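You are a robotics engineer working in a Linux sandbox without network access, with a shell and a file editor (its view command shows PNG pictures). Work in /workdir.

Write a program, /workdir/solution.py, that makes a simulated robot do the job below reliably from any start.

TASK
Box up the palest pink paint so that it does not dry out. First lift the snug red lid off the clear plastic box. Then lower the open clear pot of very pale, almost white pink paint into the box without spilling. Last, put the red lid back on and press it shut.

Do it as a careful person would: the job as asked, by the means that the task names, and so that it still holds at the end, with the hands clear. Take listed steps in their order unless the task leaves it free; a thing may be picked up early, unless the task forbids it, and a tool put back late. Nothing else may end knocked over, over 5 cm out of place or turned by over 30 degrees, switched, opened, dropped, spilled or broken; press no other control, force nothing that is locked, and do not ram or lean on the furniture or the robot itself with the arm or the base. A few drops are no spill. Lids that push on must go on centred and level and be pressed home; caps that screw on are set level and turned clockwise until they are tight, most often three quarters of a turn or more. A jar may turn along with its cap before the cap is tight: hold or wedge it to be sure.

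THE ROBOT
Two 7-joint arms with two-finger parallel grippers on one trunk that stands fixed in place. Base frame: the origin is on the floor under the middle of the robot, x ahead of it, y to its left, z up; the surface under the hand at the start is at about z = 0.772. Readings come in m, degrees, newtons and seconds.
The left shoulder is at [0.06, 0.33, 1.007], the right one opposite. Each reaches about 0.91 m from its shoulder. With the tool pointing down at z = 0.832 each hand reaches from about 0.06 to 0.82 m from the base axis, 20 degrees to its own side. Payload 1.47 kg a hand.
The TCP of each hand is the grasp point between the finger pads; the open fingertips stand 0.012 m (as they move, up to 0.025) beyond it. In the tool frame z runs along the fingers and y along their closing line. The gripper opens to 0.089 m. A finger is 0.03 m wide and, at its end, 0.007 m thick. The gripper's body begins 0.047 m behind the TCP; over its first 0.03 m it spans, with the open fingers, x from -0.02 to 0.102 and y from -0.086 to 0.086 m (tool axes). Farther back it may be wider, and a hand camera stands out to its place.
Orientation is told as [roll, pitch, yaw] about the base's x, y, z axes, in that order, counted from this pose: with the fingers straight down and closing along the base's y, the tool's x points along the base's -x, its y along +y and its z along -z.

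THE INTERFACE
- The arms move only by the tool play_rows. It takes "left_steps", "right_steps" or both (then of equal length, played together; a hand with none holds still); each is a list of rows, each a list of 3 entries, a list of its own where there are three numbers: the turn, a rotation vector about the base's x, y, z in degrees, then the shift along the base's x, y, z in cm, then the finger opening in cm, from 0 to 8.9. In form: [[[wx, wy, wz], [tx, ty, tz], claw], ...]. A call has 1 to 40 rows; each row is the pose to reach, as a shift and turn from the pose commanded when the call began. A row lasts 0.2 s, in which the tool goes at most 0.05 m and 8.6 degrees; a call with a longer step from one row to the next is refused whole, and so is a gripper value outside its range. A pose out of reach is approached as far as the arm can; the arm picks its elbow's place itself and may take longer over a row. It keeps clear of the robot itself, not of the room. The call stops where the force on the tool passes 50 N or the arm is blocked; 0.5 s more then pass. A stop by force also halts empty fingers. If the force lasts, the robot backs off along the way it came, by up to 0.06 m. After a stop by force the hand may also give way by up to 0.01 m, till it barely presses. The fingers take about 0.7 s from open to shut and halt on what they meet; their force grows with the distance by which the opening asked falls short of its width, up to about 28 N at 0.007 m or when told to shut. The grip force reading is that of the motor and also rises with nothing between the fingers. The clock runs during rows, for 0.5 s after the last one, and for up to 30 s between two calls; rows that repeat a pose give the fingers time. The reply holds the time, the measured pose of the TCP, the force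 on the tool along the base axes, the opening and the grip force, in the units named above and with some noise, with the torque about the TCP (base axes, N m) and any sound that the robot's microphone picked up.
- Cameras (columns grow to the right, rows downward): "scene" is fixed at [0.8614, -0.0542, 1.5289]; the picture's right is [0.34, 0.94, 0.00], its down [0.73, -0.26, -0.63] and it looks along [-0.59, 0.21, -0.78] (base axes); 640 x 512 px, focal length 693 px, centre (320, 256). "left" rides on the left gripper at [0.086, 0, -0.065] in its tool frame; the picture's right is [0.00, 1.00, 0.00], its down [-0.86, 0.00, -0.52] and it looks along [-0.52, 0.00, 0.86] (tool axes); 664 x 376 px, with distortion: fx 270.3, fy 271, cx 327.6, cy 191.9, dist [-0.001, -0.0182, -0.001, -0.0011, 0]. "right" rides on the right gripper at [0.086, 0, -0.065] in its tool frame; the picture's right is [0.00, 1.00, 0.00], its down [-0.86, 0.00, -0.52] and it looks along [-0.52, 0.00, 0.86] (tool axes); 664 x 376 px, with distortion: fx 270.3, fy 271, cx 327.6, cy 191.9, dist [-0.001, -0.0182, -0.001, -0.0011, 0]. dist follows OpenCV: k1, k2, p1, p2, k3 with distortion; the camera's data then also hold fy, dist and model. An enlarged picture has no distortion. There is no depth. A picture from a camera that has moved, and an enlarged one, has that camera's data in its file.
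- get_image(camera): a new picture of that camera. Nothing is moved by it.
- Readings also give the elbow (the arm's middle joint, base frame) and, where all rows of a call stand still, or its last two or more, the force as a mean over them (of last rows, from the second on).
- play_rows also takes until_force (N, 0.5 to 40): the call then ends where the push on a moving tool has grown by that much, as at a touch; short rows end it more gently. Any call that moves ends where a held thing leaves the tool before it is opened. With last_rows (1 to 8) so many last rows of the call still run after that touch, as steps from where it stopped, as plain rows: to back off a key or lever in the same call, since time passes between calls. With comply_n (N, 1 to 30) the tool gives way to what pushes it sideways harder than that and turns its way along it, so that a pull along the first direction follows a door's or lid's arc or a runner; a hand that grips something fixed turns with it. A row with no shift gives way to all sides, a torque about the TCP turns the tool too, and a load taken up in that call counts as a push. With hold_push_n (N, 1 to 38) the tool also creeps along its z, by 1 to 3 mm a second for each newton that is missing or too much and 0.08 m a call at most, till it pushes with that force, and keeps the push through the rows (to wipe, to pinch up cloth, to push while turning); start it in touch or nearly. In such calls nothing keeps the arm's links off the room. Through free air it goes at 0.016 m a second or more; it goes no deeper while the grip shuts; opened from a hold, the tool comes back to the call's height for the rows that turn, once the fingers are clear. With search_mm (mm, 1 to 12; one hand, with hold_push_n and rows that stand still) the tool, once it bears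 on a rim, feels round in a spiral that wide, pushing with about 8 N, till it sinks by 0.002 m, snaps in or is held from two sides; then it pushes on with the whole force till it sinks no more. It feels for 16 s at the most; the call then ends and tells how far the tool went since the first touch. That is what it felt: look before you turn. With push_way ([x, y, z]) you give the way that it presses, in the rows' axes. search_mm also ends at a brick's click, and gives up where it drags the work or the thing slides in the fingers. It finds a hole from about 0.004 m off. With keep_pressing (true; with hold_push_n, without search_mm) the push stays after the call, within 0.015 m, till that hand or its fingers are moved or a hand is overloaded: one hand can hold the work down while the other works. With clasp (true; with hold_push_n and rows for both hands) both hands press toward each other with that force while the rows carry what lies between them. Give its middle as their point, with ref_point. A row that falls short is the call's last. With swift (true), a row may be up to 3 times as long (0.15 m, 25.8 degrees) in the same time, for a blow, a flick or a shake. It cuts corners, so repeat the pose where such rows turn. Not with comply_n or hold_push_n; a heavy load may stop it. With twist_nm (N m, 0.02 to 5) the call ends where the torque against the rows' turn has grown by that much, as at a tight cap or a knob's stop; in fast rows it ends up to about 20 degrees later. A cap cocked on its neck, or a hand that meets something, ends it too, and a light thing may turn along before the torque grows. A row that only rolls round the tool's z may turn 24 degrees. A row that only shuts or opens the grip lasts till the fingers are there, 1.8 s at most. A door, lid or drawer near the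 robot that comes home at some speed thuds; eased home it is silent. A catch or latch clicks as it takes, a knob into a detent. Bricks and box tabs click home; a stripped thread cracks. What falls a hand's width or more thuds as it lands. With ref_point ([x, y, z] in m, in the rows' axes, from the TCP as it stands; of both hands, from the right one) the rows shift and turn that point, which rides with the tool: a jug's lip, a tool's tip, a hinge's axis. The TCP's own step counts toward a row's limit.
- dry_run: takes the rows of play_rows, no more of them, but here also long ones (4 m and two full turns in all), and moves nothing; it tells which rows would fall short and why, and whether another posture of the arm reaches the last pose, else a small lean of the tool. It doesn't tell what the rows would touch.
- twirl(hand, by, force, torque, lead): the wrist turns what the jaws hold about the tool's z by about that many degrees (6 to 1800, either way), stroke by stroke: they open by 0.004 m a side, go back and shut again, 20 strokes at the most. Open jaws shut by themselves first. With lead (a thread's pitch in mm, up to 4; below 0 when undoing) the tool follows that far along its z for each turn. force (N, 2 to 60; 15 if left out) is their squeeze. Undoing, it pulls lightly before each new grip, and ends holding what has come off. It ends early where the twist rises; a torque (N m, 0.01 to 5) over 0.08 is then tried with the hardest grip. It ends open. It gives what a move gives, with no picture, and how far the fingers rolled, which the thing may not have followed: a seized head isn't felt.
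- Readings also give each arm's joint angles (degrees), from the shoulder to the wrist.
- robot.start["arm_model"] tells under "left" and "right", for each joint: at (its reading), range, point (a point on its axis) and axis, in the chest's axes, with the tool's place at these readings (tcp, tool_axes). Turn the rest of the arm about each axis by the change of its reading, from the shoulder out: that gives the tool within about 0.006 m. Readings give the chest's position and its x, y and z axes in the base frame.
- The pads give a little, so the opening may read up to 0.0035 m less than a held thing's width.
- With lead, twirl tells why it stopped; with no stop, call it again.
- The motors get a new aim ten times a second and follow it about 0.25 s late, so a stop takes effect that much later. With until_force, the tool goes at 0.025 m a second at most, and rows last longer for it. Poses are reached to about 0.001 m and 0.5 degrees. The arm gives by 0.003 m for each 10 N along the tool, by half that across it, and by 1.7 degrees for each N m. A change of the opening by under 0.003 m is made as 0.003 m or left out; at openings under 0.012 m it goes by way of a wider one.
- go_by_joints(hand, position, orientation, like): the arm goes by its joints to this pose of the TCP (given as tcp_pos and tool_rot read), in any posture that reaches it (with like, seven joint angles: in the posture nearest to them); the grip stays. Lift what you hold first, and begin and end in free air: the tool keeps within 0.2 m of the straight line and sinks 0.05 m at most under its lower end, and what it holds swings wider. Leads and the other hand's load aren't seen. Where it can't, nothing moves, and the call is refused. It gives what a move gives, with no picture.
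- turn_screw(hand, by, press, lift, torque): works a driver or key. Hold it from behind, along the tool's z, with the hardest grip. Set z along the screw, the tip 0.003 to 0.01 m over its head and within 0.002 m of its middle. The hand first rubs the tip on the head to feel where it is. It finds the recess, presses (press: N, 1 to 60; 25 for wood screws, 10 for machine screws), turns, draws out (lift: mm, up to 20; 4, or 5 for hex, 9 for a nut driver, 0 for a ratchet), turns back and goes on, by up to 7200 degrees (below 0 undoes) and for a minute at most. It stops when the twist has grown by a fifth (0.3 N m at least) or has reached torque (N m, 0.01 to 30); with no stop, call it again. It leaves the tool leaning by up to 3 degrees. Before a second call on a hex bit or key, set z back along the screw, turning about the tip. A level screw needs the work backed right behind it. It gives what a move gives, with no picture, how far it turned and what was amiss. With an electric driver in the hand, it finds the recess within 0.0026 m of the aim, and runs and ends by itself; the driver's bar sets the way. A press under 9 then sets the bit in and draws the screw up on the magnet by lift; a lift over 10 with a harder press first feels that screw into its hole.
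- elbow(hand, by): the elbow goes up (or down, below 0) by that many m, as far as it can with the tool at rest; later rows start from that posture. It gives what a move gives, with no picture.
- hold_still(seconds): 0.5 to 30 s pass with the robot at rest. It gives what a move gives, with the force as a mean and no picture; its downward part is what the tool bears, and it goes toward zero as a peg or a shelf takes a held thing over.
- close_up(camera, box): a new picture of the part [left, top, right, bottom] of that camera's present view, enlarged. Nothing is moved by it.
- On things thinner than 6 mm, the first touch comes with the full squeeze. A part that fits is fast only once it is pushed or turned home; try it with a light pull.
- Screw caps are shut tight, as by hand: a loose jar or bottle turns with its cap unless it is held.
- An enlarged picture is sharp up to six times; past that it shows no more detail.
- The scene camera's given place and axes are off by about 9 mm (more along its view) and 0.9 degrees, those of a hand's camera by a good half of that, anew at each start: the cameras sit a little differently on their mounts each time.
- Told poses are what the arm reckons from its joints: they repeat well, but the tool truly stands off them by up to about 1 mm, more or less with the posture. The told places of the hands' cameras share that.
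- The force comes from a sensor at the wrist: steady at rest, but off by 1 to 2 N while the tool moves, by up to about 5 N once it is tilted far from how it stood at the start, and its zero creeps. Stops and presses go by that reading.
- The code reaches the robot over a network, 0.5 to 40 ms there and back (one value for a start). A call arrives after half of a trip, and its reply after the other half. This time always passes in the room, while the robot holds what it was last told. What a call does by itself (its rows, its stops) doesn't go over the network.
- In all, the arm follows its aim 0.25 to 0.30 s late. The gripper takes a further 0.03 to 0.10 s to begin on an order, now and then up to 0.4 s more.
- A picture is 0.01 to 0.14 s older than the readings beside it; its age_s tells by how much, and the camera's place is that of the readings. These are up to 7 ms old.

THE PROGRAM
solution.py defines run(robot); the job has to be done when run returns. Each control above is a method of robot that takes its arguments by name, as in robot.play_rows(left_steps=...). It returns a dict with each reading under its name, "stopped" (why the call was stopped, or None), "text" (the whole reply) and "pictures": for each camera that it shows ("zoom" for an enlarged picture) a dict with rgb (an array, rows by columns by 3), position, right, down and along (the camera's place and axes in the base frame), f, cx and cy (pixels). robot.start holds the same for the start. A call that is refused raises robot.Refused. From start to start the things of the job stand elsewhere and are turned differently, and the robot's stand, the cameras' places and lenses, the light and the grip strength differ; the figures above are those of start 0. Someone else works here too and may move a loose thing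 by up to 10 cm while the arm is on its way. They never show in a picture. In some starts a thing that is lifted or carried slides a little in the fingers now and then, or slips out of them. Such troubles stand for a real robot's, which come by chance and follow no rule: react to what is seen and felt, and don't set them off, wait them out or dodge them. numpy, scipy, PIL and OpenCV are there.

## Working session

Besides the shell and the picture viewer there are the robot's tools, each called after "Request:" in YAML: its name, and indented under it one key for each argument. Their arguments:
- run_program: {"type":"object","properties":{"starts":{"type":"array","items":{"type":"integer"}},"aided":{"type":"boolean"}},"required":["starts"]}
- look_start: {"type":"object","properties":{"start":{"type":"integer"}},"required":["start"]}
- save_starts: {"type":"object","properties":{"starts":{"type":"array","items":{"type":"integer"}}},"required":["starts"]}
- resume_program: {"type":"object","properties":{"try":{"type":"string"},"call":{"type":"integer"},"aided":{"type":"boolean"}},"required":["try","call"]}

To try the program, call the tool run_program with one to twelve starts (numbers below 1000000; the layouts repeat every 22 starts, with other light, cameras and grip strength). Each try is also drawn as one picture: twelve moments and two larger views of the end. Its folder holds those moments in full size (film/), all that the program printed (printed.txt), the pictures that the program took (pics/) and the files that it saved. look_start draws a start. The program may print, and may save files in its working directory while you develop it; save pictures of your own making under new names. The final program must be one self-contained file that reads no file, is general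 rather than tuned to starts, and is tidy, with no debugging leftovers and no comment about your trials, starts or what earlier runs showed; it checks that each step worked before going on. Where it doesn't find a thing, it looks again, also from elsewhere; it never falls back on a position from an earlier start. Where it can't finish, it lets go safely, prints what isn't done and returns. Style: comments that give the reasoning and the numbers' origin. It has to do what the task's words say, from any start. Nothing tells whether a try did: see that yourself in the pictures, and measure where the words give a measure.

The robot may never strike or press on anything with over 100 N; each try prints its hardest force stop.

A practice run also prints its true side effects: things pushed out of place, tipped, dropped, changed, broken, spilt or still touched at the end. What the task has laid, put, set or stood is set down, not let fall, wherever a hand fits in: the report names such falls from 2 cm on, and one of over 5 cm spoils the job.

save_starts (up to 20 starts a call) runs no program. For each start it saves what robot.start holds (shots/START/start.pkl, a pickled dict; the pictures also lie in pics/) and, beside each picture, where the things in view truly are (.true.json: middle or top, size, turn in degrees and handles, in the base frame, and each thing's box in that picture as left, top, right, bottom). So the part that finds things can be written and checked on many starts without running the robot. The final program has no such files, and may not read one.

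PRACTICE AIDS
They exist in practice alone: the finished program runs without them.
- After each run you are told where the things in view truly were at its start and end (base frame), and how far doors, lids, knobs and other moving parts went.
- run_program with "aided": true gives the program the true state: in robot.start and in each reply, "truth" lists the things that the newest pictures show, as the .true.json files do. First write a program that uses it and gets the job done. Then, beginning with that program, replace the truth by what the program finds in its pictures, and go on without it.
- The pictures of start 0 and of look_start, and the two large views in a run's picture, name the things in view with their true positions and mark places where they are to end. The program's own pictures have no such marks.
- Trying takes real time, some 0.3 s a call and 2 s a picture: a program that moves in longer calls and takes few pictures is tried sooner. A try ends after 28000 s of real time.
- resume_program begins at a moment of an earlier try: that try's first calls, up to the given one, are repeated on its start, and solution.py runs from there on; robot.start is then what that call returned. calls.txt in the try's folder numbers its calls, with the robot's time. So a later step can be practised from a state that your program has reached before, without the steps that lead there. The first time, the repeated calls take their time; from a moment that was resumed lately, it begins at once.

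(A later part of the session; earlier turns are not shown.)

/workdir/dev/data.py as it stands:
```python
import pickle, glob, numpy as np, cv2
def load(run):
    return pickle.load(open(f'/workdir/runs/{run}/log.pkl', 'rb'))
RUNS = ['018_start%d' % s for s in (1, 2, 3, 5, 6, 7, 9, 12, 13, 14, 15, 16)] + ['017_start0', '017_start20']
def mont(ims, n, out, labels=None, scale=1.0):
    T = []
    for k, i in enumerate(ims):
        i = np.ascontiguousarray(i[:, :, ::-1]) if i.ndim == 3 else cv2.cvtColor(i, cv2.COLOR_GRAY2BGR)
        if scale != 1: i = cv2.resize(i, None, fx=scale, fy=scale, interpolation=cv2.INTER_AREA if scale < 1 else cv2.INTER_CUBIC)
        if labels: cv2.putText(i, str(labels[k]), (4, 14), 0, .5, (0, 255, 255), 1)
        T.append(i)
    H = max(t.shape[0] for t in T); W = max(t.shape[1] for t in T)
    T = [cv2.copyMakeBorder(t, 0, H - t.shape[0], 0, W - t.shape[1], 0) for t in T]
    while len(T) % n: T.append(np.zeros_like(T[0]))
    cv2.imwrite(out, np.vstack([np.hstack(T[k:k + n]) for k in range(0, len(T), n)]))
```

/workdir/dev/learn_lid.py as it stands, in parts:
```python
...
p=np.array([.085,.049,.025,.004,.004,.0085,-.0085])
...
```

View /tmp/m.png

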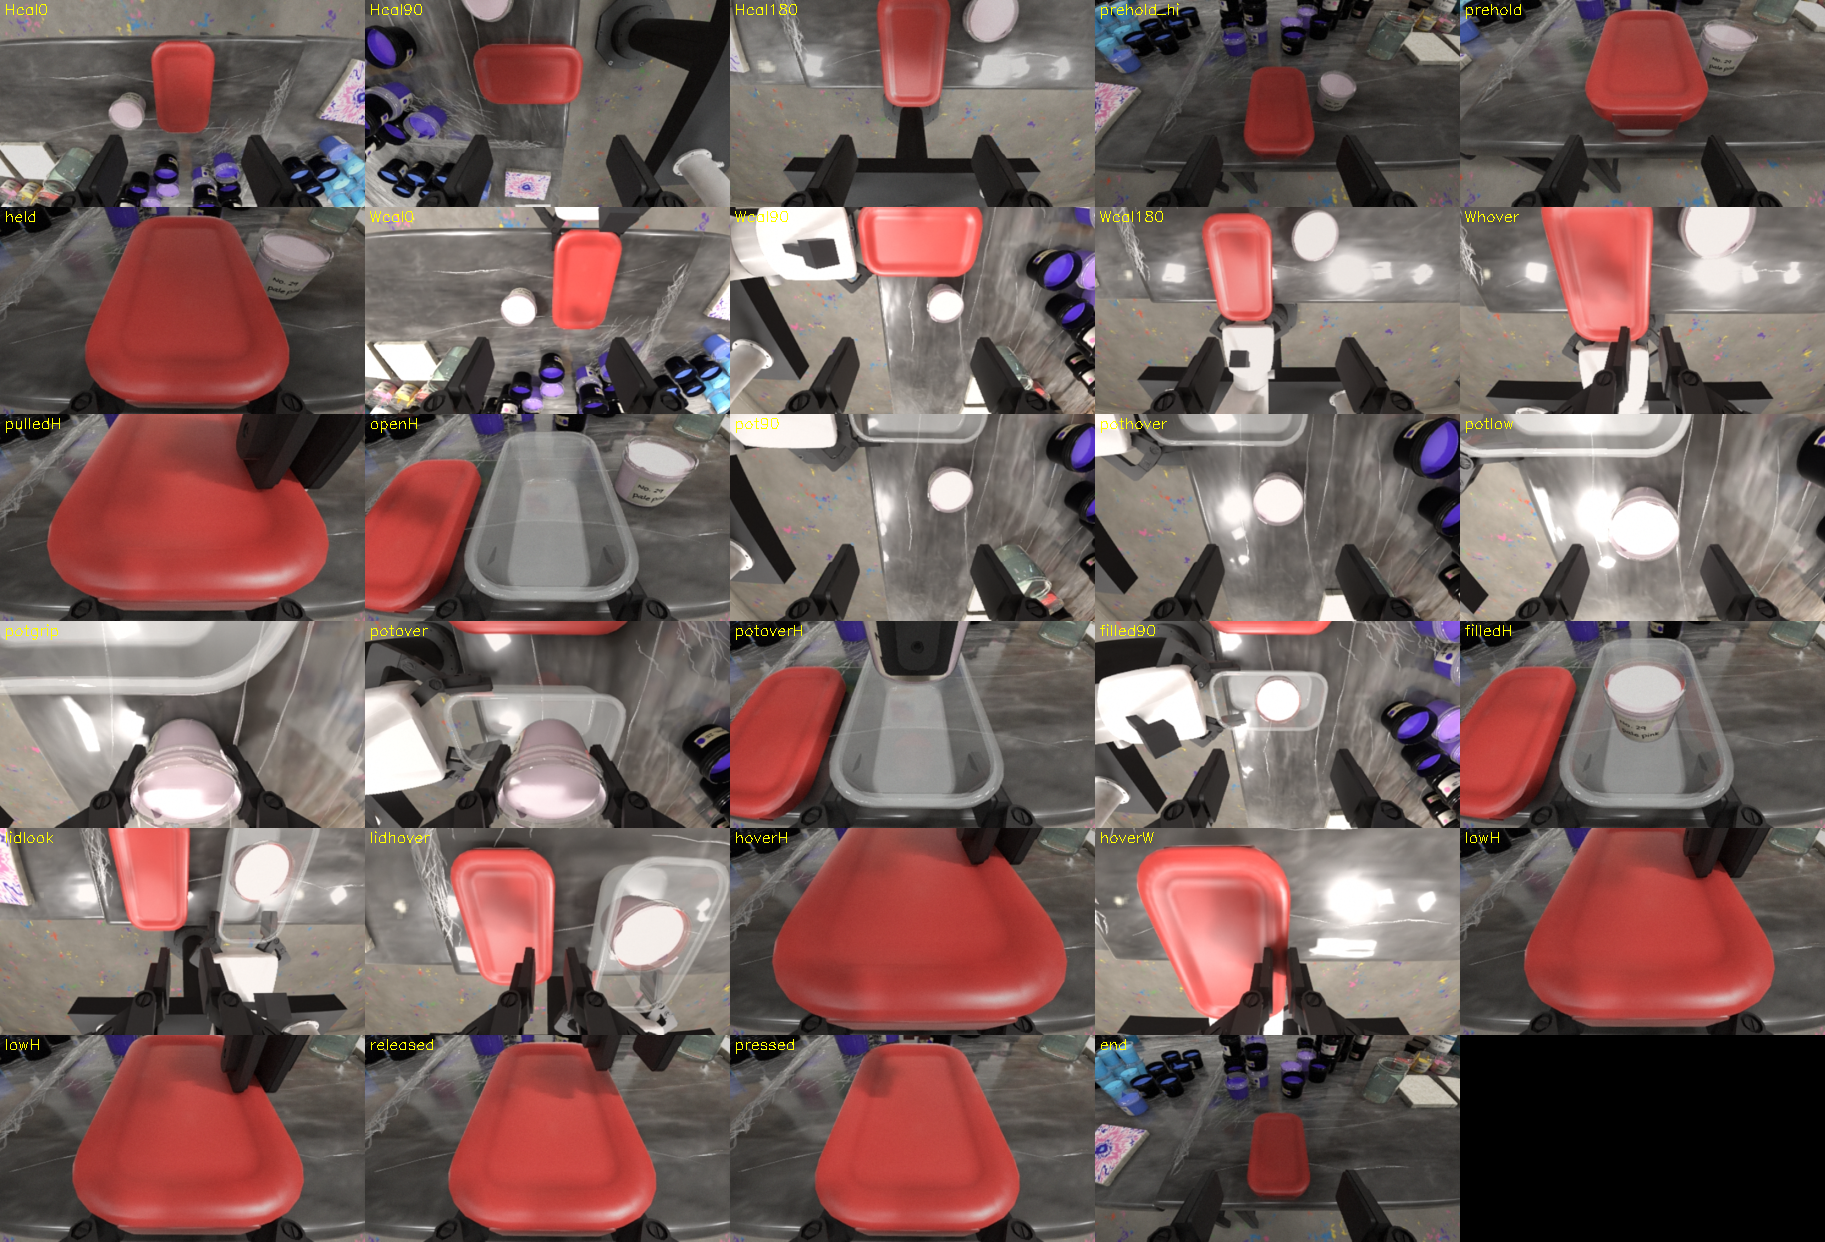

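```bash
cd /workdir && time python3 dev/learn_lid.py 2>&1 | cut -c1-260; python3 - <<'E'
import sys; sys.path.insert(0,'dev')
from data import *
for r in RUNS[:12]:
    L=load(r)
    for e in L[:3]:
        h=e['cam']; p=e['pic']
        from scipy.spatial.transform import Rotation as Rot
        R=Rot.from_euler('xyz',e['rd'][h+'_tool_rot'],degrees=True).as_matrix()@np.diag([-1.,1,-1])
        rel=R.T@(np.array(p['position'])-e['rd'][h+'_tcp_pos'])
        A=R.T@np.column_stack([p['right'],p['down'],p['along']])
        print(r,e['tag'],p['age_s'],e['rd'][h+'_tool_rot'],np.round(rel*1000,1),np.round(A[:,2],4),np.round(A[:,0],4),p['f'],p['cx'],p['cy'])
E
```

```text
3 [85.24 49.22 28.68  4.58  3.64  8.5  -8.5 ]
4 [85.19 49.14 29.16  4.6   3.3   8.5  -8.5 ]
5 [85.1  49.05 29.28  4.61  3.1   8.5  -8.5 ]
6 [85.03 48.98 29.3   4.62  2.95  8.5  -8.5 ]
018_start1 [-2.4 -1.3  4.9] [-0.   -0.22  0.28] [-0.9 -0.  -2.2] [(131, 1.01, 1.2), (160, 0.21, 0.61), (126, -0.02, 0.15), (139, 0.16, 0.5), (133, 0.2, 0.45), (136, -0.14, 0.37)]
018_start2 [  2.7   1.1 -20.5] [ 0.3  -0.28 -0.48] [-0.4 -0.3  0.5] [(139, 0.6, 0.94), (160, 0.28, 0.39), (134, -0.05, 0.25), (139, 0.1, 0.26), (139, -0.11, 0.18), (137, 0.01, 0.11)]
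018_start3 [-7.1  2.6 -2.2] [0.06 0.48 0.26] [  0.5   1.4 -23.6] [(139, -0.06, 0.42), (160, 0.46, 0.48), (128, -0.18, 0.28), (139, 0.01, 0.52), (133, -0.06, 0.79), (136, -0.03, 0.17)]
018_start5 [-6.1 -3.7 -5.1] [-0.05  0.07 -0.23] [ -0.1   0.4 -10.6] [(139, 0.13, 0.2), (160, 0.25, 0.33), (132, -0.1, 0.24), (139, 0.47, 0.54), (139, 0.28, 0.39), (134, -0.11, 0.12)]
018_start6 [ 0.6 -4.  -5.6] [-1.03  0.02 -0.45] [ 2.4 -0.8  8.2] [(43, -1.21, 1.35), (129, 0.11, 0.39), (130, -0.08, 0.17), (135, 0.1, 0.23), (117, -0.08, 0.27), (136, 0.0, 0.1)]
018_start7 [-6.7  2.4 -5.7] [ 0.62 -0.51 -0.1 ] [ 1.2  0.1 -0. ] [(127, 0.13, 1.41), (159, -0.03, 0.64), (132, -0.03, 0.45), (136, -0.1, 0.24), (135, 0.42, 0.45), (137, -0.13, 0.17)]
018_start9 [ 1.2 -0.2 -0.5] [-0.11 -0.18 -0.02] [ 1.2 -0.6  5.1] [(139, -0.15, 0.29), (160, -0.08, 0.15), (129, -0.11, 0.18), (139, 0.13, 0.25), (139, -0.01, 0.11), (135, 0.04, 0.1)]
018_start12 [ 2.3 -2.1 -4.4] [-0.42  0.1   0.06] [ 2.3 -0.4  2.9] [(139, -0.04, 0.56), (160, 0.15, 0.47), (130, -0.06, 0.52), (135, -0.1, 0.45), (122, 0.1, 0.35), (136, -0.04, 0.1)]
018_start13 [1.3 0.  0.5] [ 0.93 -0.04  0.14] [-0.1 -0.7  0.1] [(56, 1.03, 1.37), (151, 0.1, 1.73), (129, -0.13, 0.18), (139, 0.02, 0.12), (139, 0.26, 0.29), (135, -0.13, 0.17)]
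018_start14 [ 1.8 -1.8 -6.2] [ 0.96 -0.45  0.13] [ 0.1 -0.8  7.3] [(139, 1.0, 1.32), (160, 0.18, 0.33), (136, -0.21, 0.35), (139, 0.1, 0.27), (139, 0.24, 0.31), (136, -0.14, 0.16)]
018_start15 [-2.3 -2.9  5.1] [ 0.28 -0.05  0.13] [-0.5 -0.2  0. ] [(139, 0.52, 0.7), (160, 0.3, 0.77), (127, -0.16, 0.27), (139, 0.21, 0.23), (139, 0.16, 0.27), (135, -0.15, 0.23)]
018_start16 [ 1.7 -2.7 17.1] [ 0.33 -0.04  0.01] [-2.  -0.5  5.3] [(29, 0.07, 0.43), (91, -1.17, 1.51), (122, -0.23, 0.42), (139, 0.07, 0.11), (139, -0.09, 0.2), (117, 0.01, 0.2)]
mean [-1.06986023 -1.04759133 -1.87567845  2.70182515 -1.59754383 -0.40271779] [3.54763236 2.14598095 8.52920648 9.29644697 4.42411523 4.2163835 ]
018_start1 Hcal0 0.026 [-0.1, 0.0, 0.2] [ 86.7   0.2 -64.2] [-0.5171  0.0019  0.856 ] [ 0.001   1.     -0.0016] 270.3 327.6 191.9
018_start1 Hcal90 0.03 [-0.1, 0.1, 90.2] [ 86.4   0.3 -64. ] [-0.5188  0.0014  0.8549] [ 2.e-03  1.e+00 -4.e-04] 270.3 327.6 191.9
018_start1 Hcal180 0.034 [0.1, -0.1, 179.9] [ 86.   -0.3 -64.1] [-0.5171  0.      0.8559] [0.0026 1.     0.0015] 270.3 327.6 191.9
018_start2 Hcal0 0.045 [0.1, 0.1, -0.1] [ 82.9   0.4 -58.1] [-5.164e-01 -1.000e-04  8.564e-01] [5.e-04 1.e+00 4.e-04] 270.3 327.6 191.9
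018_start2 Hcal90 0.028 [0.0, -0.2, 90.1] [ 82.5   0.1 -58.1] [-5.166e-01  2.000e-04  8.563e-01] [1.1e-03 1.0e+00 5.0e-04] 270.3 327.6 191.9
018_start2 Hcal180 0.044 [0.0, -0.2, -179.5] [ 83.   -0.6 -58.1] [-0.5168  0.0009  0.856 ] [ 1.e-04  1.e+00 -9.e-04] 270.3 327.6 191.9
018_start3 Hcal0 0.077 [-0.1, 0.4, -0.1] [ 86.1  -0.3 -63.7] [-0.5166  0.0012  0.8562] [ 8.e-04  1.e+00 -9.e-04] 270.3 327.6 191.9
018_start3 Hcal90 0.086 [0.0, 0.3, 90.4] [ 86.8  -0.2 -63.8] [-5.172e-01  7.000e-04  8.559e-01] [1.8e-03 1.0e+00 2.0e-04] 270.3 327.6 191.9
018_start3 Hcal180 0.085 [0.0, 0.0, -179.9] [ 86.5   0.6 -63.9] [-5.176e-01 -5.000e-04  8.556e-01] [3.e-04 1.e+00 7.e-04] 270.3 327.6 191.9
018_start5 Hcal0 0.032 [0.0, 0.0, -0.3] [ 85.9   0.2 -64. ] [-0.5172 -0.0013  0.8559] [-2.4e-03  1.0e+00  1.0e-04] 270.3 327.6 191.9
018_start5 Hcal90 0.04 [0.1, 0.0, 89.9] [ 86.3  -0.3 -64.1] [-0.5175 -0.0011  0.8556] [-1.9e-03  1.0e+00  2.0e-04] 270.3 327.6 191.9
018_start5 Hcal180 0.038 [0.1, -0.1, 179.7] [ 86.8  -0.  -64.1] [-5.166e-01 -2.000e-04  8.563e-01] [-8.e-04  1.e+00 -3.e-04] 270.3 327.6 191.9
018_start6 Hcal0 0.119 [0.3, -0.4, 0.1] [ 85.2   1.3 -65.1] [-0.5166 -0.0012  0.8562] [-1.3e-03  1.0e+00  5.0e-04] 270.3 327.6 191.9
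018_start6 Hcal90 0.112 [0.2, -0.2, -90.4] [ 87.7   0.4 -65.1] [-5.176e-01  8.000e-04  8.557e-01] [-6.0e-04  1.0e+00 -1.3e-03] 270.3 327.6 191.9
018_start6 Hcal180 0.105 [0.1, -0.2, 179.9] [ 86.7  -1.2 -65.1] [-5.167e-01  5.000e-04  8.561e-01] [-5.e-04  1.e+00 -8.e-04] 270.3 327.6 191.9
018_start7 Hcal0 0.023 [-0.2, 0.3, -0.1] [ 85.5  -1.2 -64.7] [-0.5163  0.0017  0.8564] [ 0.0011  1.     -0.0014] 270.3 327.6 191.9
018_start7 Hcal90 0.046 [-0.1, 0.2, -89.8] [ 85.1   1.1 -65.2] [-5.162e-01 -8.000e-04  8.565e-01] [9.0e-04 1.0e+00 1.6e-03] 270.3 327.6 191.9
018_start7 Hcal180 0.025 [-0.2, 0.1, -179.9] [ 87.1   1.1 -65.4] [-5.172e-01 -2.000e-04  8.559e-01] [6.e-04 1.e+00 6.e-04] 270.3 327.6 191.9
018_start9 Hcal0 0.038 [0.0, 0.1, -0.1] [ 85.9   0.8 -65.1] [-0.5179 -0.0014  0.8555] [-8.0e-04  1.0e+00  1.1e-03] 270.3 327.6 191.9
018_start9 Hcal90 0.044 [-0.1, -0.1, -90.0] [ 87.2   0.6 -65.1] [-5.182e-01 -5.000e-04  8.553e-01] [-1.2e-03  1.0e+00 -1.0e-04] 270.3 327.6 191.9
018_start9 Hcal180 0.04 [0.0, -0.2, 179.9] [ 87.   -0.9 -65.1] [-0.5165  0.0014  0.8563] [ 2.0e-04  1.0e+00 -1.6e-03] 270.3 327.6 191.9
018_start12 Hcal0 0.024 [0.2, 0.2, -0.1] [ 85.2  -1.4 -64.9] [-5.176e-01  7.000e-04  8.557e-01] [ 7.e-04  1.e+00 -4.e-04] 270.3 327.6 191.9
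018_start12 Hcal90 0.038 [0.1, 0.1, -90.2] [ 85.1   1.1 -65. ] [-5.171e-01  7.000e-04  8.559e-01] [-0.e+00  1.e+00 -9.e-04] 270.3 327.6 191.9
018_start12 Hcal180 0.041 [0.0, -0.1, 179.9] [ 87.3   1.2 -65.1] [-5.168e-01  4.000e-04  8.561e-01] [ 5.e-04  1.e+00 -2.e-04] 270.3 327.6 191.9
018_start13 Hcal0 0.102 [-0.1, 0.0, 0.1] [ 87.3   0.7 -65.2] [-5.160e-01  2.000e-04  8.566e-01] [-8.e-04  1.e+00 -7.e-04] 270.3 327.6 191.9
018_start13 Hcal90 0.105 [0.2, 0.1, -90.1] [ 87.   -0.6 -65.1] [-0.5169 -0.0012  0.8561] [-4.0e-04  1.0e+00  1.2e-03] 270.3 327.6 191.9
018_start13 Hcal180 0.109 [0.1, 0.0, 179.9] [ 85.6  -0.6 -65. ] [-5.189e-01  6.000e-04  8.548e-01] [ 5.e-04  1.e+00 -4.e-04] 270.3 327.6 191.9
018_start14 Hcal0 0.015 [0.1, 0.1, 0.0] [ 85.9  -0.4 -63.8] [-0.5166  0.0018  0.8562] [ 5.0e-04  1.0e+00 -1.7e-03] 270.3 327.6 191.9
018_start14 Hcal90 0.025 [-0.1, 0.1, 90.2] [ 86.7  -0.3 -64. ] [-0.5181  0.0009  0.8554] [ 4.e-04  1.e+00 -7.e-04] 270.3 327.6 191.9
018_start14 Hcal180 0.021 [-0.3, 0.0, 180.0] [ 86.6   0.5 -64.1] [-5.179e-01 -7.000e-04  8.554e-01] [-8.e-04  1.e+00  4.e-04] 270.3 327.6 191.9
018_start15 Hcal0 0.03 [0.3, 0.0, 0.1] [ 86.7   1.  -64.9] [-5.177e-01  4.000e-04  8.555e-01] [-0.0011  1.     -0.0012] 270.3 327.6 191.9
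018_start15 Hcal90 0.044 [0.3, 0.0, -90.3] [ 87.3  -1.  -65.1] [-5.165e-01  8.000e-04  8.562e-01] [-9.0e-04  1.0e+00 -1.5e-03] 270.3 327.6 191.9
018_start15 Hcal180 0.025 [0.5, 0.0, 179.7] [ 85.7  -0.8 -65. ] [-0.5168 -0.0014  0.8561] [-1.e-03  1.e+00  9.e-04] 270.3 327.6 191.9
018_start16 Hcal0 0.039 [0.2, -0.4, -0.1] [ 86.2  -1.2 -65.3] [-5.176e-01 -6.000e-04  8.556e-01] [4.e-04 1.e+00 9.e-04] 270.3 327.6 191.9
018_start16 Hcal90 0.025 [0.0, -0.3, -90.0] [ 85.1  -0.4 -64.6] [-5.165e-01 -1.000e-04  8.563e-01] [-7.e-04  1.e+00 -4.e-04] 270.3 327.6 191.9
018_start16 Hcal180 0.033 [0.0, -0.2, -179.9] [ 86.1   0.8 -65.1] [-5.162e-01  6.000e-04  8.565e-01] [-3.e-04  1.e+00 -9.e-04] 270.3 327.6 191.9
real	0m16.693s
user	0m21.149s
sys	0m0.532s
```

```bash
cd /workdir && cat > dev/vis1.py <<'E'
import numpy as np, cv2
from scipy.ndimage import map_coordinates, gaussian_filter1d
from scipy.spatial.transform import Rotation as Rot

def turn(rpy): return Rot.from_euler('xyz', rpy, degrees=True).as_matrix()
def place(points, pose): return points @ turn(pose[3:]).T + pose[:3]
def rounded_ring(half_x, half_y, radius, z, per_corner=7):
    out = []
    for k, (sx, sy) in enumerate(((1, 1), (-1, 1), (-1, -1), (1, -1))):
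        a = np.radians(90 * k + np.linspace(0, 90, per_corner))
        out.append(np.c_[sx * (half_x - radius) + radius * np.cos(a), sy * (half_y - radius) + radius * np.sin(a), np.full(per_corner, z)])
    return np.vstack(out)
def lid(p):
    a,b,r,rh,rv,top,bot=p
    rings=[rounded_ring(a,b,r,bot)]
    for th in np.radians([0,22.5,45,67.5,90]):
        ins=rh*(1-np.cos(th)); rings.append(rounded_ring(a-ins,b-ins,r-ins,top-rv+rv*np.sin(th)))
    return np.vstack(rings)
LIDP=np.array([.085,.049,.0293,.0046,.003,.0085,-.0085])
LID=lid(LIDP)
class Cam:
    def __init__(s): s.err=np.zeros(6)
class View:
    def __init__(s, e, cam, mode=0):
        pic=e['pic']; s.tag=e['tag']; s.cam=cam; s.e=e
        s.rgb = pic['rgb'].astype(np.float32)
        s.axes = np.column_stack([pic['right'], pic['down'], pic['along']]); s.pos = np.array(pic['position'], float)
        if mode:
            tcp=np.array(e['rd'][e['cam']+'_tcp_pos'])
            if not hasattr(cam,'mount'): cam.mount=s.axes.T@(s.pos-tcp)
            s.pos=tcp+s.axes@cam.mount
        s.f = np.array([pic['f'], pic.get('fy', pic['f'])]); s.c = np.array([pic['cx'], pic['cy']])-0.5
        s.dist = np.array(pic.get('dist', np.zeros(5)), float)
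        s.red = s.rgb[..., 0] - 0.5 * (s.rgb[..., 1] + s.rgb[..., 2]); s.white = s.rgb.min(2)
    def frame(s, err=None):
        err=s.cam.err if err is None else err
        return s.pos + s.axes @ err[:3], s.axes @ turn(err[3:])
    def ideal(s, P, err=None):
        p, R = s.frame(err); d = (P - p) @ R
        return d[..., :2] / np.maximum(d[..., 2:], 0.01)
    def project(s, P, err=None):
        n=s.ideal(P,err)
        k1, k2, p1, p2, k3 = s.dist; x, y = n[..., 0], n[..., 1]; r2 = np.minimum(x * x + y * y, 2.5)
        g = 1 + r2 * (k1 + r2 * (k2 + r2 * k3))
        return np.stack([x * g + 2 * p1 * x * y + p2 * (r2 + 2 * x * x), y * g + p1 * (r2 + 2 * y * y) + 2 * p2 * x * y], -1) * s.f + s.c
def outline(v, pts, pose, n=160):
    u = v.ideal(place(pts, pose))
    i = cv2.convexHull(u.astype(np.float32), returnPoints=False)[:, 0]; j = np.roll(i, -1)
    L = np.linalg.norm(pts[j] - pts[i], axis=1); S = np.r_[0, np.cumsum(L)]
    t = (np.arange(n) + 0.5) / n * S[-1]; k = np.searchsorted(S, t) - 1
    return i[k], j[k], ((t - S[k]) / L[k])[:, None]
def edges(v, img, pts, pose, reach, least, n=160):
    i, j, w = outline(v, pts, pose, n)
    P = pts[i] * (1 - w) + pts[j] * w
    u = v.project(place(P, pose)); t = v.project(place(P + 0.01 * (pts[j] - pts[i]), pose)) - u
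    t /= np.linalg.norm(t, axis=1, keepdims=True) + 1e-12; nrm = np.c_[t[:, 1], -t[:, 0]]
    r = np.arange(-reach - 3, reach + 3.01, 0.5)
    q = u[:, None, None] + nrm[:, None, None] * r[None, :, None, None] + t[:, None, None] * np.array([-1.5, 0, 1.5])[None, None, :, None]
    prof = map_coordinates(img, [q[..., 1], q[..., 0]], order=1, mode='nearest').mean(2)
    g = -gaussian_filter1d(prof, 2, axis=1, order=1, mode='nearest') * 2
    k = np.argmax(g[:, 6:-6], 1) + 6; a = np.arange(n)
    g0, g1, g2 = g[a, k - 1], g[a, k], g[a, k + 1]
    off = r[k] + 0.5 * np.clip(0.5 * (g0 - g2) / np.minimum(g0 - 2 * g1 + g2, -1e-6), -1, 1)
    e = u + nrm * off[:, None]; H, W = img.shape
    ok = (g1 > least) & (g1 >= g0) & (g1 >= g2) & (e[:, 0] > 3) & (e[:, 0] < W - 4) & (e[:, 1] > 3) & (e[:, 1] < H - 4)
    ok &= ~((P[:,2]<0.003)&(abs(P[:,1])<0.033))
    return i[ok], j[ok], w[ok], e[ok], nrm[ok]
def res(v,E,pts,pose,err=None):
    i,j,w,e,n=E
    return ((v.project(place(pts[i]*(1-w)+pts[j]*w,pose),err)-e)*n).sum(1)
UNIT=np.array([.001]*3+[.3]*3)
def fit(views,pose0,spread,cam=None,cam_spread=None,reaches=(20,12,6,3,2,2),pts=LID,noise=1.0):
    pose=np.array(pose0,float); err0=cam.err.copy() if cam else np.zeros(6)
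    x0=np.r_[pose,err0]; sig=np.r_[spread,cam_spread if cam else np.zeros(6)]; free=np.flatnonzero(sig); x=x0.copy()
    for reach in reaches:
        E=[edges(v,v.red,pts,x[:6],reach,6) for v in views]
        f=lambda x:np.concatenate([res(v,e,pts,x[:6],x[6:] if v.cam is cam else None) for v,e in zip(views,E)])
        for it in range(3):
            r=f(x); J=np.column_stack([(f(x+1e-3*sig*np.eye(12)[k])-r)/1e-3 for k in free])
            w=1/(1+(r/max(.4,reach/4))**2)/noise**2
            A=J.T@(w[:,None]*J)+np.eye(len(free))
            x[free]-=sig[free]*np.linalg.solve(A,J.T@(w*r)+(x-x0)[free]/sig[free])
        if cam: cam.err=x[6:].copy()
    R=[res(v,e,pts,x[:6]) for v,e in zip(views,E)]
    sd=np.zeros(12); sd[free]=sig[free]*np.sqrt(np.diag(np.linalg.inv(A)))
    return x[:6],R,sd
def fmt(p): return np.round(np.r_[p[:3]*1000,p[3:]],2)
def stat(R): return [(len(r),round(float(np.median(abs(r))),2) if len(r) else 0) for r in R]
np.set_printoptions(suppress=True,linewidth=220)
E
cat > dev/t1.py <<'E'
import sys; sys.path.insert(0,'/workdir/dev')
from data import *; from vis1 import *
for r in RUNS[:12]:
    L=load(r); d={}
    for e in L: d.setdefault(e['tag'],e)
    for tags in (('Hcal0','Hcal90','Hcal180','prehold_hi','prehold'),('Wcal0','Wcal90','Wcal180','Whover')):
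      c=np.array(d[tags[0]]['known']['lid']['centre'][:2]+[0.8315,0,0,d[tags[0]]['known']['lid']['yaw']])
      for mode in (0,1):
        cam=Cam(); V=[View(d[t],cam,mode) for t in tags]
        p,R,sd=fit(V,c,[.01,.01,.002,.2,.2,3],cam,[.005,.005,.01,.7,.7,.7])
        print(r[4:],tags[0][0],mode,fmt(p-c),fmt(cam.err),stat(R))
E
python3 dev/t1.py
```

```text
start1 H 0 [-0.71  0.69 -0.96 -0.05  0.09  0.17] [-3.79 -1.53  5.65 -0.15  0.01  0.18] [(139, 0.14), (160, 0.24), (126, 0.16), (139, 0.08), (139, 0.14)]
start1 H 1 [-0.38  0.38  0.28 -0.09  0.16  0.09] [-4.45 -1.17  4.97 -0.24  0.07  0.29] [(139, 0.11), (160, 0.25), (126, 0.12), (139, 0.09), (139, 0.13)]
start1 W 0 [-0.41  2.26 -0.05 -0.04  0.02 -0.04] [-3.78  2.94  2.82  0.25  0.28 -0.25] [(136, 0.14), (105, 0.31), (155, 0.17), (118, 0.1)]
start1 W 1 [-0.4   0.78 -0.01 -0.04  0.04 -0.23] [-4.87  2.37  2.68  0.18  0.17 -0.09] [(136, 0.15), (105, 0.39), (155, 0.18), (118, 0.1)]
start2 H 0 [ 0.11  0.68 -0.18 -0.03  0.18  0.04] [  1.55   0.6  -20.27   0.14  -0.1   -0.54] [(139, 0.1), (160, 0.2), (134, 0.14), (139, 0.1), (139, 0.12)]
start2 H 1 [ 0.25  0.06  0.51  0.01  0.24 -0.26] [  0.58   0.68 -21.02   0.08  -0.05  -0.18] [(139, 0.08), (160, 0.19), (134, 0.12), (139, 0.11), (139, 0.1)]
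start2 W 0 [ 2.46 -0.13 -0.66 -0.01  0.05 -0.25] [-3.53  4.95 -6.02  0.3   0.78  0.2 ] [(134, 0.14), (111, 0.18), (155, 0.24), (119, 0.1)]
start2 W 1 [ 1.44 -0.6  -0.53 -0.05  0.1  -0.58] [-3.05  2.8  -7.04  0.13  0.55  0.44] [(135, 0.14), (111, 0.34), (155, 0.25), (119, 0.13)]
start3 H 0 [ 0.41 -0.53  0.3  -0.39  0.25 -0.12] [-5.91  1.33 -2.65 -0.17  0.22  0.34] [(139, 0.21), (160, 0.33), (128, 0.36), (139, 0.3), (139, 0.51)]
start3 H 1 [ 0.17 -0.17  1.25 -0.39  0.19 -0.1 ] [-5.73  2.22 -3.76 -0.06  0.25  0.35] [(139, 0.19), (160, 0.33), (128, 0.32), (139, 0.33), (139, 0.57)]
start3 W 0 [-3.14 -0.71 -0.47 -0.06 -0.17  1.09] [-7.2   5.34 -3.24  0.13  0.97 -1.15] [(138, 0.16), (109, 0.15), (155, 0.17), (118, 0.23)]
start3 W 1 [-1.37 -0.43 -0.57 -0.07 -0.14  0.82] [-6.17  6.66 -2.33  0.16  0.77 -0.96] [(138, 0.16), (109, 0.13), (155, 0.18), (118, 0.26)]
start5 H 0 [ 0.33 -0.23 -0.49 -0.07  0.2  -0.4 ] [-5.76 -4.45 -4.77 -0.17 -0.05  0.08] [(139, 0.07), (160, 0.23), (132, 0.16), (139, 0.15), (139, 0.14)]
start5 H 1 [-0.1  -0.22  0.21 -0.14  0.23 -0.34] [-6.01 -4.72 -5.62 -0.23  0.02  0.  ] [(139, 0.08), (160, 0.24), (132, 0.17), (139, 0.17), (139, 0.16)]
start5 W 0 [-0.34 -0.12  0.34 -0.07  0.05 -1.06] [-2.68 -6.48 -6.38  0.02 -0.06  0.57] [(133, 0.16), (128, 0.16), (140, 0.14), (127, 0.1)]
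start5 W 1 [-1.49  0.99  0.34 -0.05  0.14 -0.29] [-2.96 -7.29 -6.74 -0.08  0.33 -0.08] [(133, 0.14), (128, 0.1), (140, 0.15), (127, 0.11)]
start6 H 0 [0.78 1.41 1.93 0.18 0.04 0.13] [-0.86 -3.55 -8.11 -0.89  0.04 -0.51] [(139, 0.13), (160, 0.12), (130, 0.15), (139, 0.16), (139, 0.16)]
start6 H 1 [0.17 0.13 1.47 0.26 0.06 0.11] [-1.42 -4.78 -8.34 -0.92 -0.11 -0.47] [(139, 0.18), (160, 0.14), (130, 0.2), (139, 0.19), (139, 0.21)]
start6 W 0 [-0.12  0.11  0.27 -0.13 -0.22  0.16] [ 0.34 -2.88  0.66  0.14 -0.55 -0.19] [(134, 0.13), (110, 0.16), (152, 0.38), (122, 0.23)]
start6 W 1 [ 0.52 -0.28  0.23 -0.14 -0.23  0.26] [-0.39 -2.37  1.19  0.12 -0.47 -0.27] [(134, 0.14), (110, 0.18), (152, 0.4), (122, 0.24)]
start7 H 0 [ 0.83 -0.91  0.53  0.02  0.38  0.32] [-4.47  0.89 -6.92  0.23 -0.83 -0.18] [(139, 0.15), (160, 0.15), (132, 0.27), (139, 0.1), (139, 0.15)]
start7 H 1 [-0.04  0.03  0.17  0.13  0.23  0.14] [-3.24  1.11 -7.21  0.4  -0.9   0.05] [(139, 0.21), (160, 0.16), (132, 0.23), (139, 0.11), (139, 0.14)]
start7 W 0 [ 0.67 -0.6   0.6   0.01 -0.09 -0.06] [ 5.66 -1.83 12.7  -0.53 -0.24 -0.05] [(137, 0.17), (101, 0.28), (139, 0.23), (114, 0.16)]
start7 W 1 [ 0.54 -0.51  0.62  0.03 -0.06  0.26] [ 4.83 -2.33 12.49 -0.55  0.01 -0.29] [(137, 0.16), (101, 0.18), (139, 0.18), (114, 0.14)]
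start9 H 0 [ 0.49  0.31  0.54 -0.06  0.17 -0.16] [ 0.26 -0.36 -0.99 -0.13  0.01  0.09] [(139, 0.09), (160, 0.16), (129, 0.21), (139, 0.09), (139, 0.14)]
start9 H 1 [-0.1  -0.37  0.25  0.03  0.21 -0.16] [-0.02 -1.4  -0.96 -0.21 -0.08  0.09] [(139, 0.07), (160, 0.14), (129, 0.2), (139, 0.06), (139, 0.11)]
start9 W 0 [-0.51 -0.62  0.6   0.11  0.07  0.04] [ 6.83 -5.21  3.33 -0.13 -0.52 -0.14] [(134, 0.09), (109, 0.13), (152, 0.14), (121, 0.09)]
start9 W 1 [-0.6  -0.83  0.6   0.12  0.04 -0.18] [ 6.92 -5.14  3.33 -0.17 -0.62  0.08] [(134, 0.1), (109, 0.17), (152, 0.13), (121, 0.11)]
start12 H 0 [ 1.33 -0.36  0.32 -0.06  0.27 -0.28] [ 2.94 -2.39 -5.12 -0.54 -0.01  0.32] [(139, 0.11), (160, 0.17), (129, 0.33), (139, 0.13), (139, 0.23)]
start12 H 1 [ 0.23  0.88  0.13 -0.11  0.24 -0.39] [ 3.69 -3.33 -5.75 -0.52  0.08  0.45] [(139, 0.13), (160, 0.19), (129, 0.31), (139, 0.15), (139, 0.29)]
start12 W 0 [ 0.18  0.18 -0.47  0.08  0.1   0.2 ] [  4.62  -2.15 -10.13  -0.29  -0.03  -0.43] [(134, 0.16), (118, 0.38), (152, 0.13), (124, 0.12)]
start12 W 1 [-0.2   0.22 -0.31 -0.01  0.11  0.59] [  3.26  -1.96 -10.18  -0.22   0.31  -0.7 ] [(134, 0.18), (118, 0.06), (152, 0.15), (124, 0.14)]
start13 H 0 [-0.62  1.25  0.01  0.04  0.26 -0.25] [-0.39 -0.58  0.05  0.67  0.07  0.25] [(139, 0.13), (160, 0.24), (129, 0.32), (139, 0.08), (139, 0.14)]
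start13 H 1 [ 0.28  0.63 -0.18  0.01  0.26 -0.22] [-1.14  0.23  0.89  0.69  0.11  0.23] [(139, 0.1), (160, 0.24), (129, 0.28), (139, 0.08), (139, 0.14)]
start13 W 0 [ 0.18 -0.28 -0.2   0.02  0.19  0.48] [ 1.28 -0.97 -7.56 -0.21  0.14 -0.38] [(135, 0.2), (115, 0.19), (152, 0.23), (123, 0.12)]
start13 W 1 [ 0.66 -0.33 -0.21  0.02  0.25  0.62] [ 0.84 -0.78 -7.79 -0.21  0.27 -0.47] [(135, 0.2), (115, 0.15), (152, 0.23), (123, 0.13)]
start14 H 0 [-0.15  0.75 -0.37 -0.06  0.41  0.01] [ 0.42 -3.25 -6.23  0.53 -0.26  0.17] [(139, 0.09), (160, 0.1), (135, 0.33), (139, 0.09), (139, 0.13)]
start14 H 1 [-0.41  1.01  0.34 -0.11  0.39 -0.02] [ 0.4  -3.09 -7.31  0.52 -0.2   0.21] [(139, 0.15), (160, 0.11), (135, 0.31), (139, 0.1), (139, 0.15)]
start14 W 0 [-0.49 -0.51  0.04 -0.04  0.16 -0.44] [0.04 0.04 2.06 0.14 0.11 0.67] [(136, 0.09), (109, 0.1), (155, 0.13), (119, 0.08)]
start14 W 1 [-0.5   0.63 -0.05 -0.12  0.12 -0.24] [1.71 0.51 1.87 0.19 0.03 0.4 ] [(136, 0.11), (109, 0.26), (155, 0.19), (119, 0.15)]
start15 H 0 [-0.9   0.32  0.33  0.08  0.11 -0.43] [-3.36 -3.19  4.29  0.16  0.11  0.39] [(139, 0.07), (160, 0.18), (129, 0.18), (139, 0.18), (139, 0.13)]
start15 H 1 [-0.2  -0.68  0.13  0.07  0.18 -0.42] [-4.28 -3.41  4.68  0.06  0.09  0.39] [(139, 0.05), (160, 0.18), (129, 0.18), (139, 0.14), (139, 0.12)]
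start15 W 0 [-0.29  0.17 -0.3   0.06  0.08  0.18] [-0.43  0.76 -0.94  0.16  0.59 -0.03] [(136, 0.11), (109, 0.19), (155, 0.2), (119, 0.11)]
start15 W 1 [-0.47  0.06 -0.4   0.09  0.04 -0.36] [ 0.72  1.28 -0.68  0.21  0.24  0.4 ] [(136, 0.1), (109, 0.28), (155, 0.19), (119, 0.11)]
start16 H 0 [ 0.16 -1.87 -0.05  0.16  0.18 -0.04] [ 3.51 -3.06 17.19  0.24 -0.03  0.04] [(139, 0.08), (160, 0.2), (122, 0.36), (139, 0.09), (139, 0.22)]
start16 H 1 [ 0.28 -0.69 -0.33  0.09  0.24  0.32] [ 5.22 -4.05 17.52  0.08 -0.13 -0.36] [(139, 0.1), (160, 0.19), (123, 0.39), (139, 0.12), (139, 0.21)]
start16 W 0 [-0.87 -1.16 -0.57  0.07  0.1   0.5 ] [ 2.79  4.63 -1.14 -0.2   0.09 -0.47] [(137, 0.13), (105, 0.23), (155, 0.15), (117, 0.15)]
start16 W 1 [-1.33 -1.12 -0.47  0.07  0.18  0.14] [ 3.61  4.29 -1.22 -0.25 -0.13 -0.2 ] [(137, 0.13), (105, 0.15), (155, 0.14), (117, 0.13)]
```

```bash
cd /workdir && cat > dev/t2.py <<'E'
import sys; sys.path.insert(0,'/workdir/dev')
from data import *; from vis1 import *
import json
def mask(rgb):
    f=cv2.GaussianBlur(rgb.astype(np.float32),(0,0),1)
    R,G,B=f[...,0],f[...,1],f[...,2]
    red=R-0.5*(G+B)
    return (red>0.28*R)&(red>30)&(abs(G-B)<0.35*red)
ims=[];lab=[]
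for s in range(0,24):
    st=pickle.load(open(f'shots/{s}/start.pkl','rb'))
    rgb=st['pictures']['scene']['rgb']; m=mask(rgb)
    o=rgb.copy(); o[m]=[0,255,0]; ims.append(o); lab.append(s)
mont(ims,6,'/tmp/m.png',lab,0.47)
ims=[];lab=[]
for r in RUNS[:12]:
    L=load(r); d={}
    for e in L: d.setdefault(e['tag'],e)
    for t in ('Hcal90','Wcal180','lidlook'):
        rgb=d[t]['pic']['rgb']; m=mask(rgb); o=rgb.copy(); o[m]=[0,255,0]; ims.append(o); lab.append(r[4:]+t)
mont(ims,6,'/tmp/m2.png',lab,0.47)
E
python3 dev/t2.py
```

```text
(no output)
```

View /tmp/m.png

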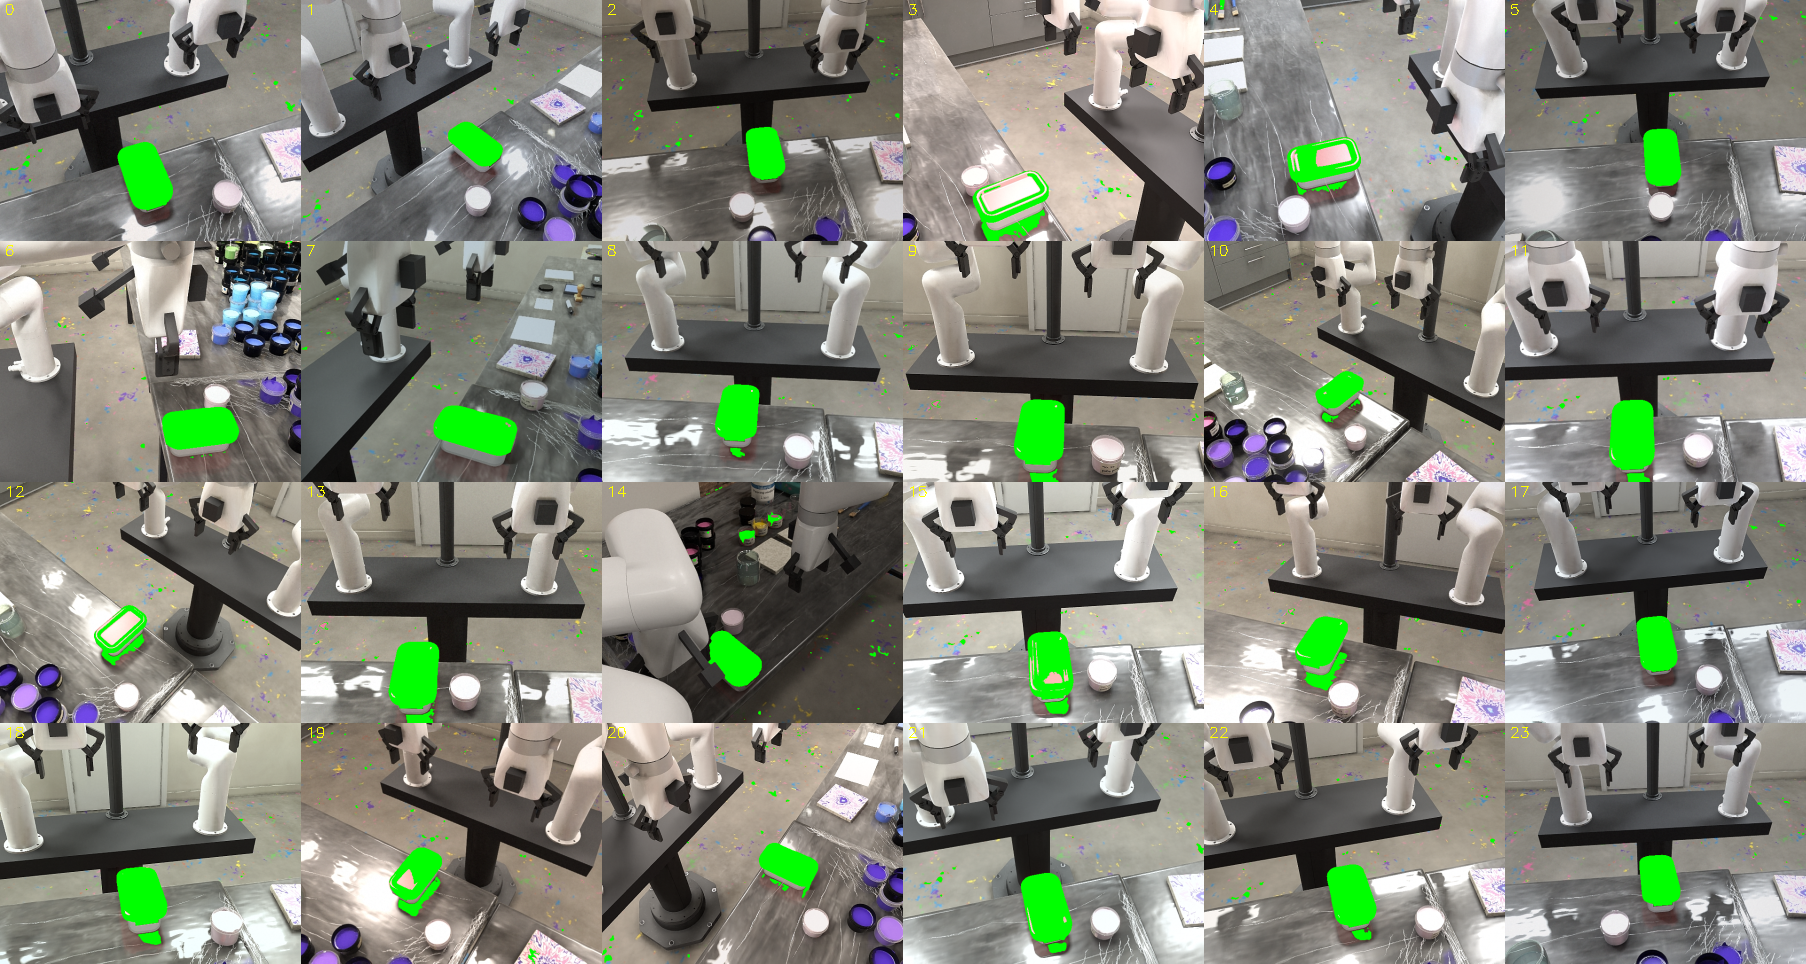

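View /tmp/m2.png

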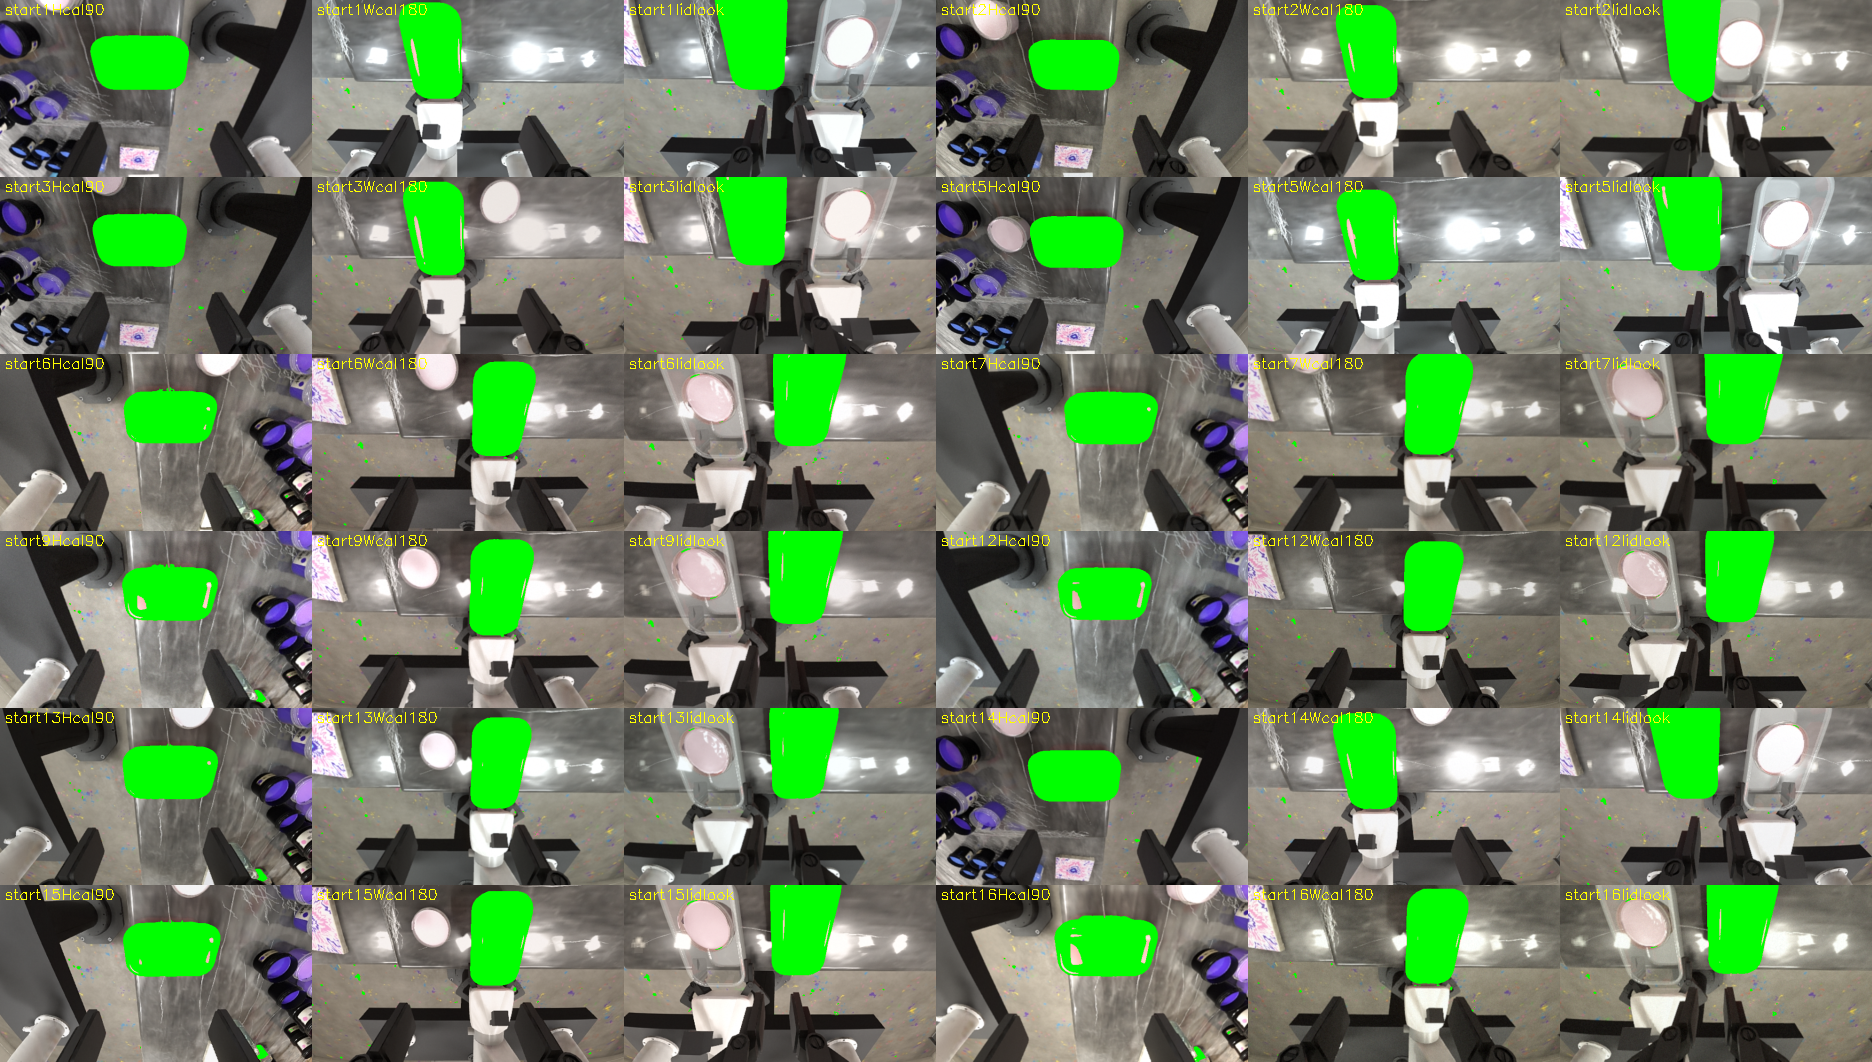

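```bash
cd /workdir && cat > dev/cal.py <<'E'
import sys; sys.path.insert(0,'/workdir/dev')
from data import *; from vis1 import *
def calibrated(r):
    L=load(r); d={}
    for e in L: d.setdefault(e['tag'],e)
    cams={}
    for tags in (('Hcal0','Hcal90','Hcal180','prehold_hi','prehold'),('Wcal0','Wcal90','Wcal180','Whover')):
        c=np.array(d[tags[0]]['known']['lid']['centre'][:2]+[0.8315,0,0,d[tags[0]]['known']['lid']['yaw']])
        cam=Cam(); V=[View(d[t],cam,1) for t in tags]
        p,R,sd=fit(V,c,[.01,.01,.001,.1,.1,3],cam,[.005,.005,.01,.7,.7,.7]); cam.lid=p
        cams[d[tags[0]]['cam']]=cam
    return L,d,cams
POT='pot of pale pink paint'
E
cat > dev/t3.py <<'E'
from cal import *
ims=[];lab=[]
for r in RUNS[:12]:
    L,d,cams=calibrated(r)
    for t in ('Wcal0','pot90','pothover','potlow','filled90'):
        e=d[t]; v=View(e,cams[e['cam']],1); p=np.array(e['known'][POT]['centre'])
        g=np.arange(-90,90)*0.0006; X,Y=np.meshgrid(g,g)
        u=v.project(np.stack([p[0]-Y,p[1]-X,X*0+0.818],-1)).astype(np.float32)
        o=cv2.remap(e['pic']['rgb'],u[...,0],u[...,1],cv2.INTER_CUBIC)
        ims.append(o); lab.append(r[9:]+t)
mont(ims,10,'/tmp/m.png',lab)
E
cd dev && python3 t3.py
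```

```text
(no output)
```

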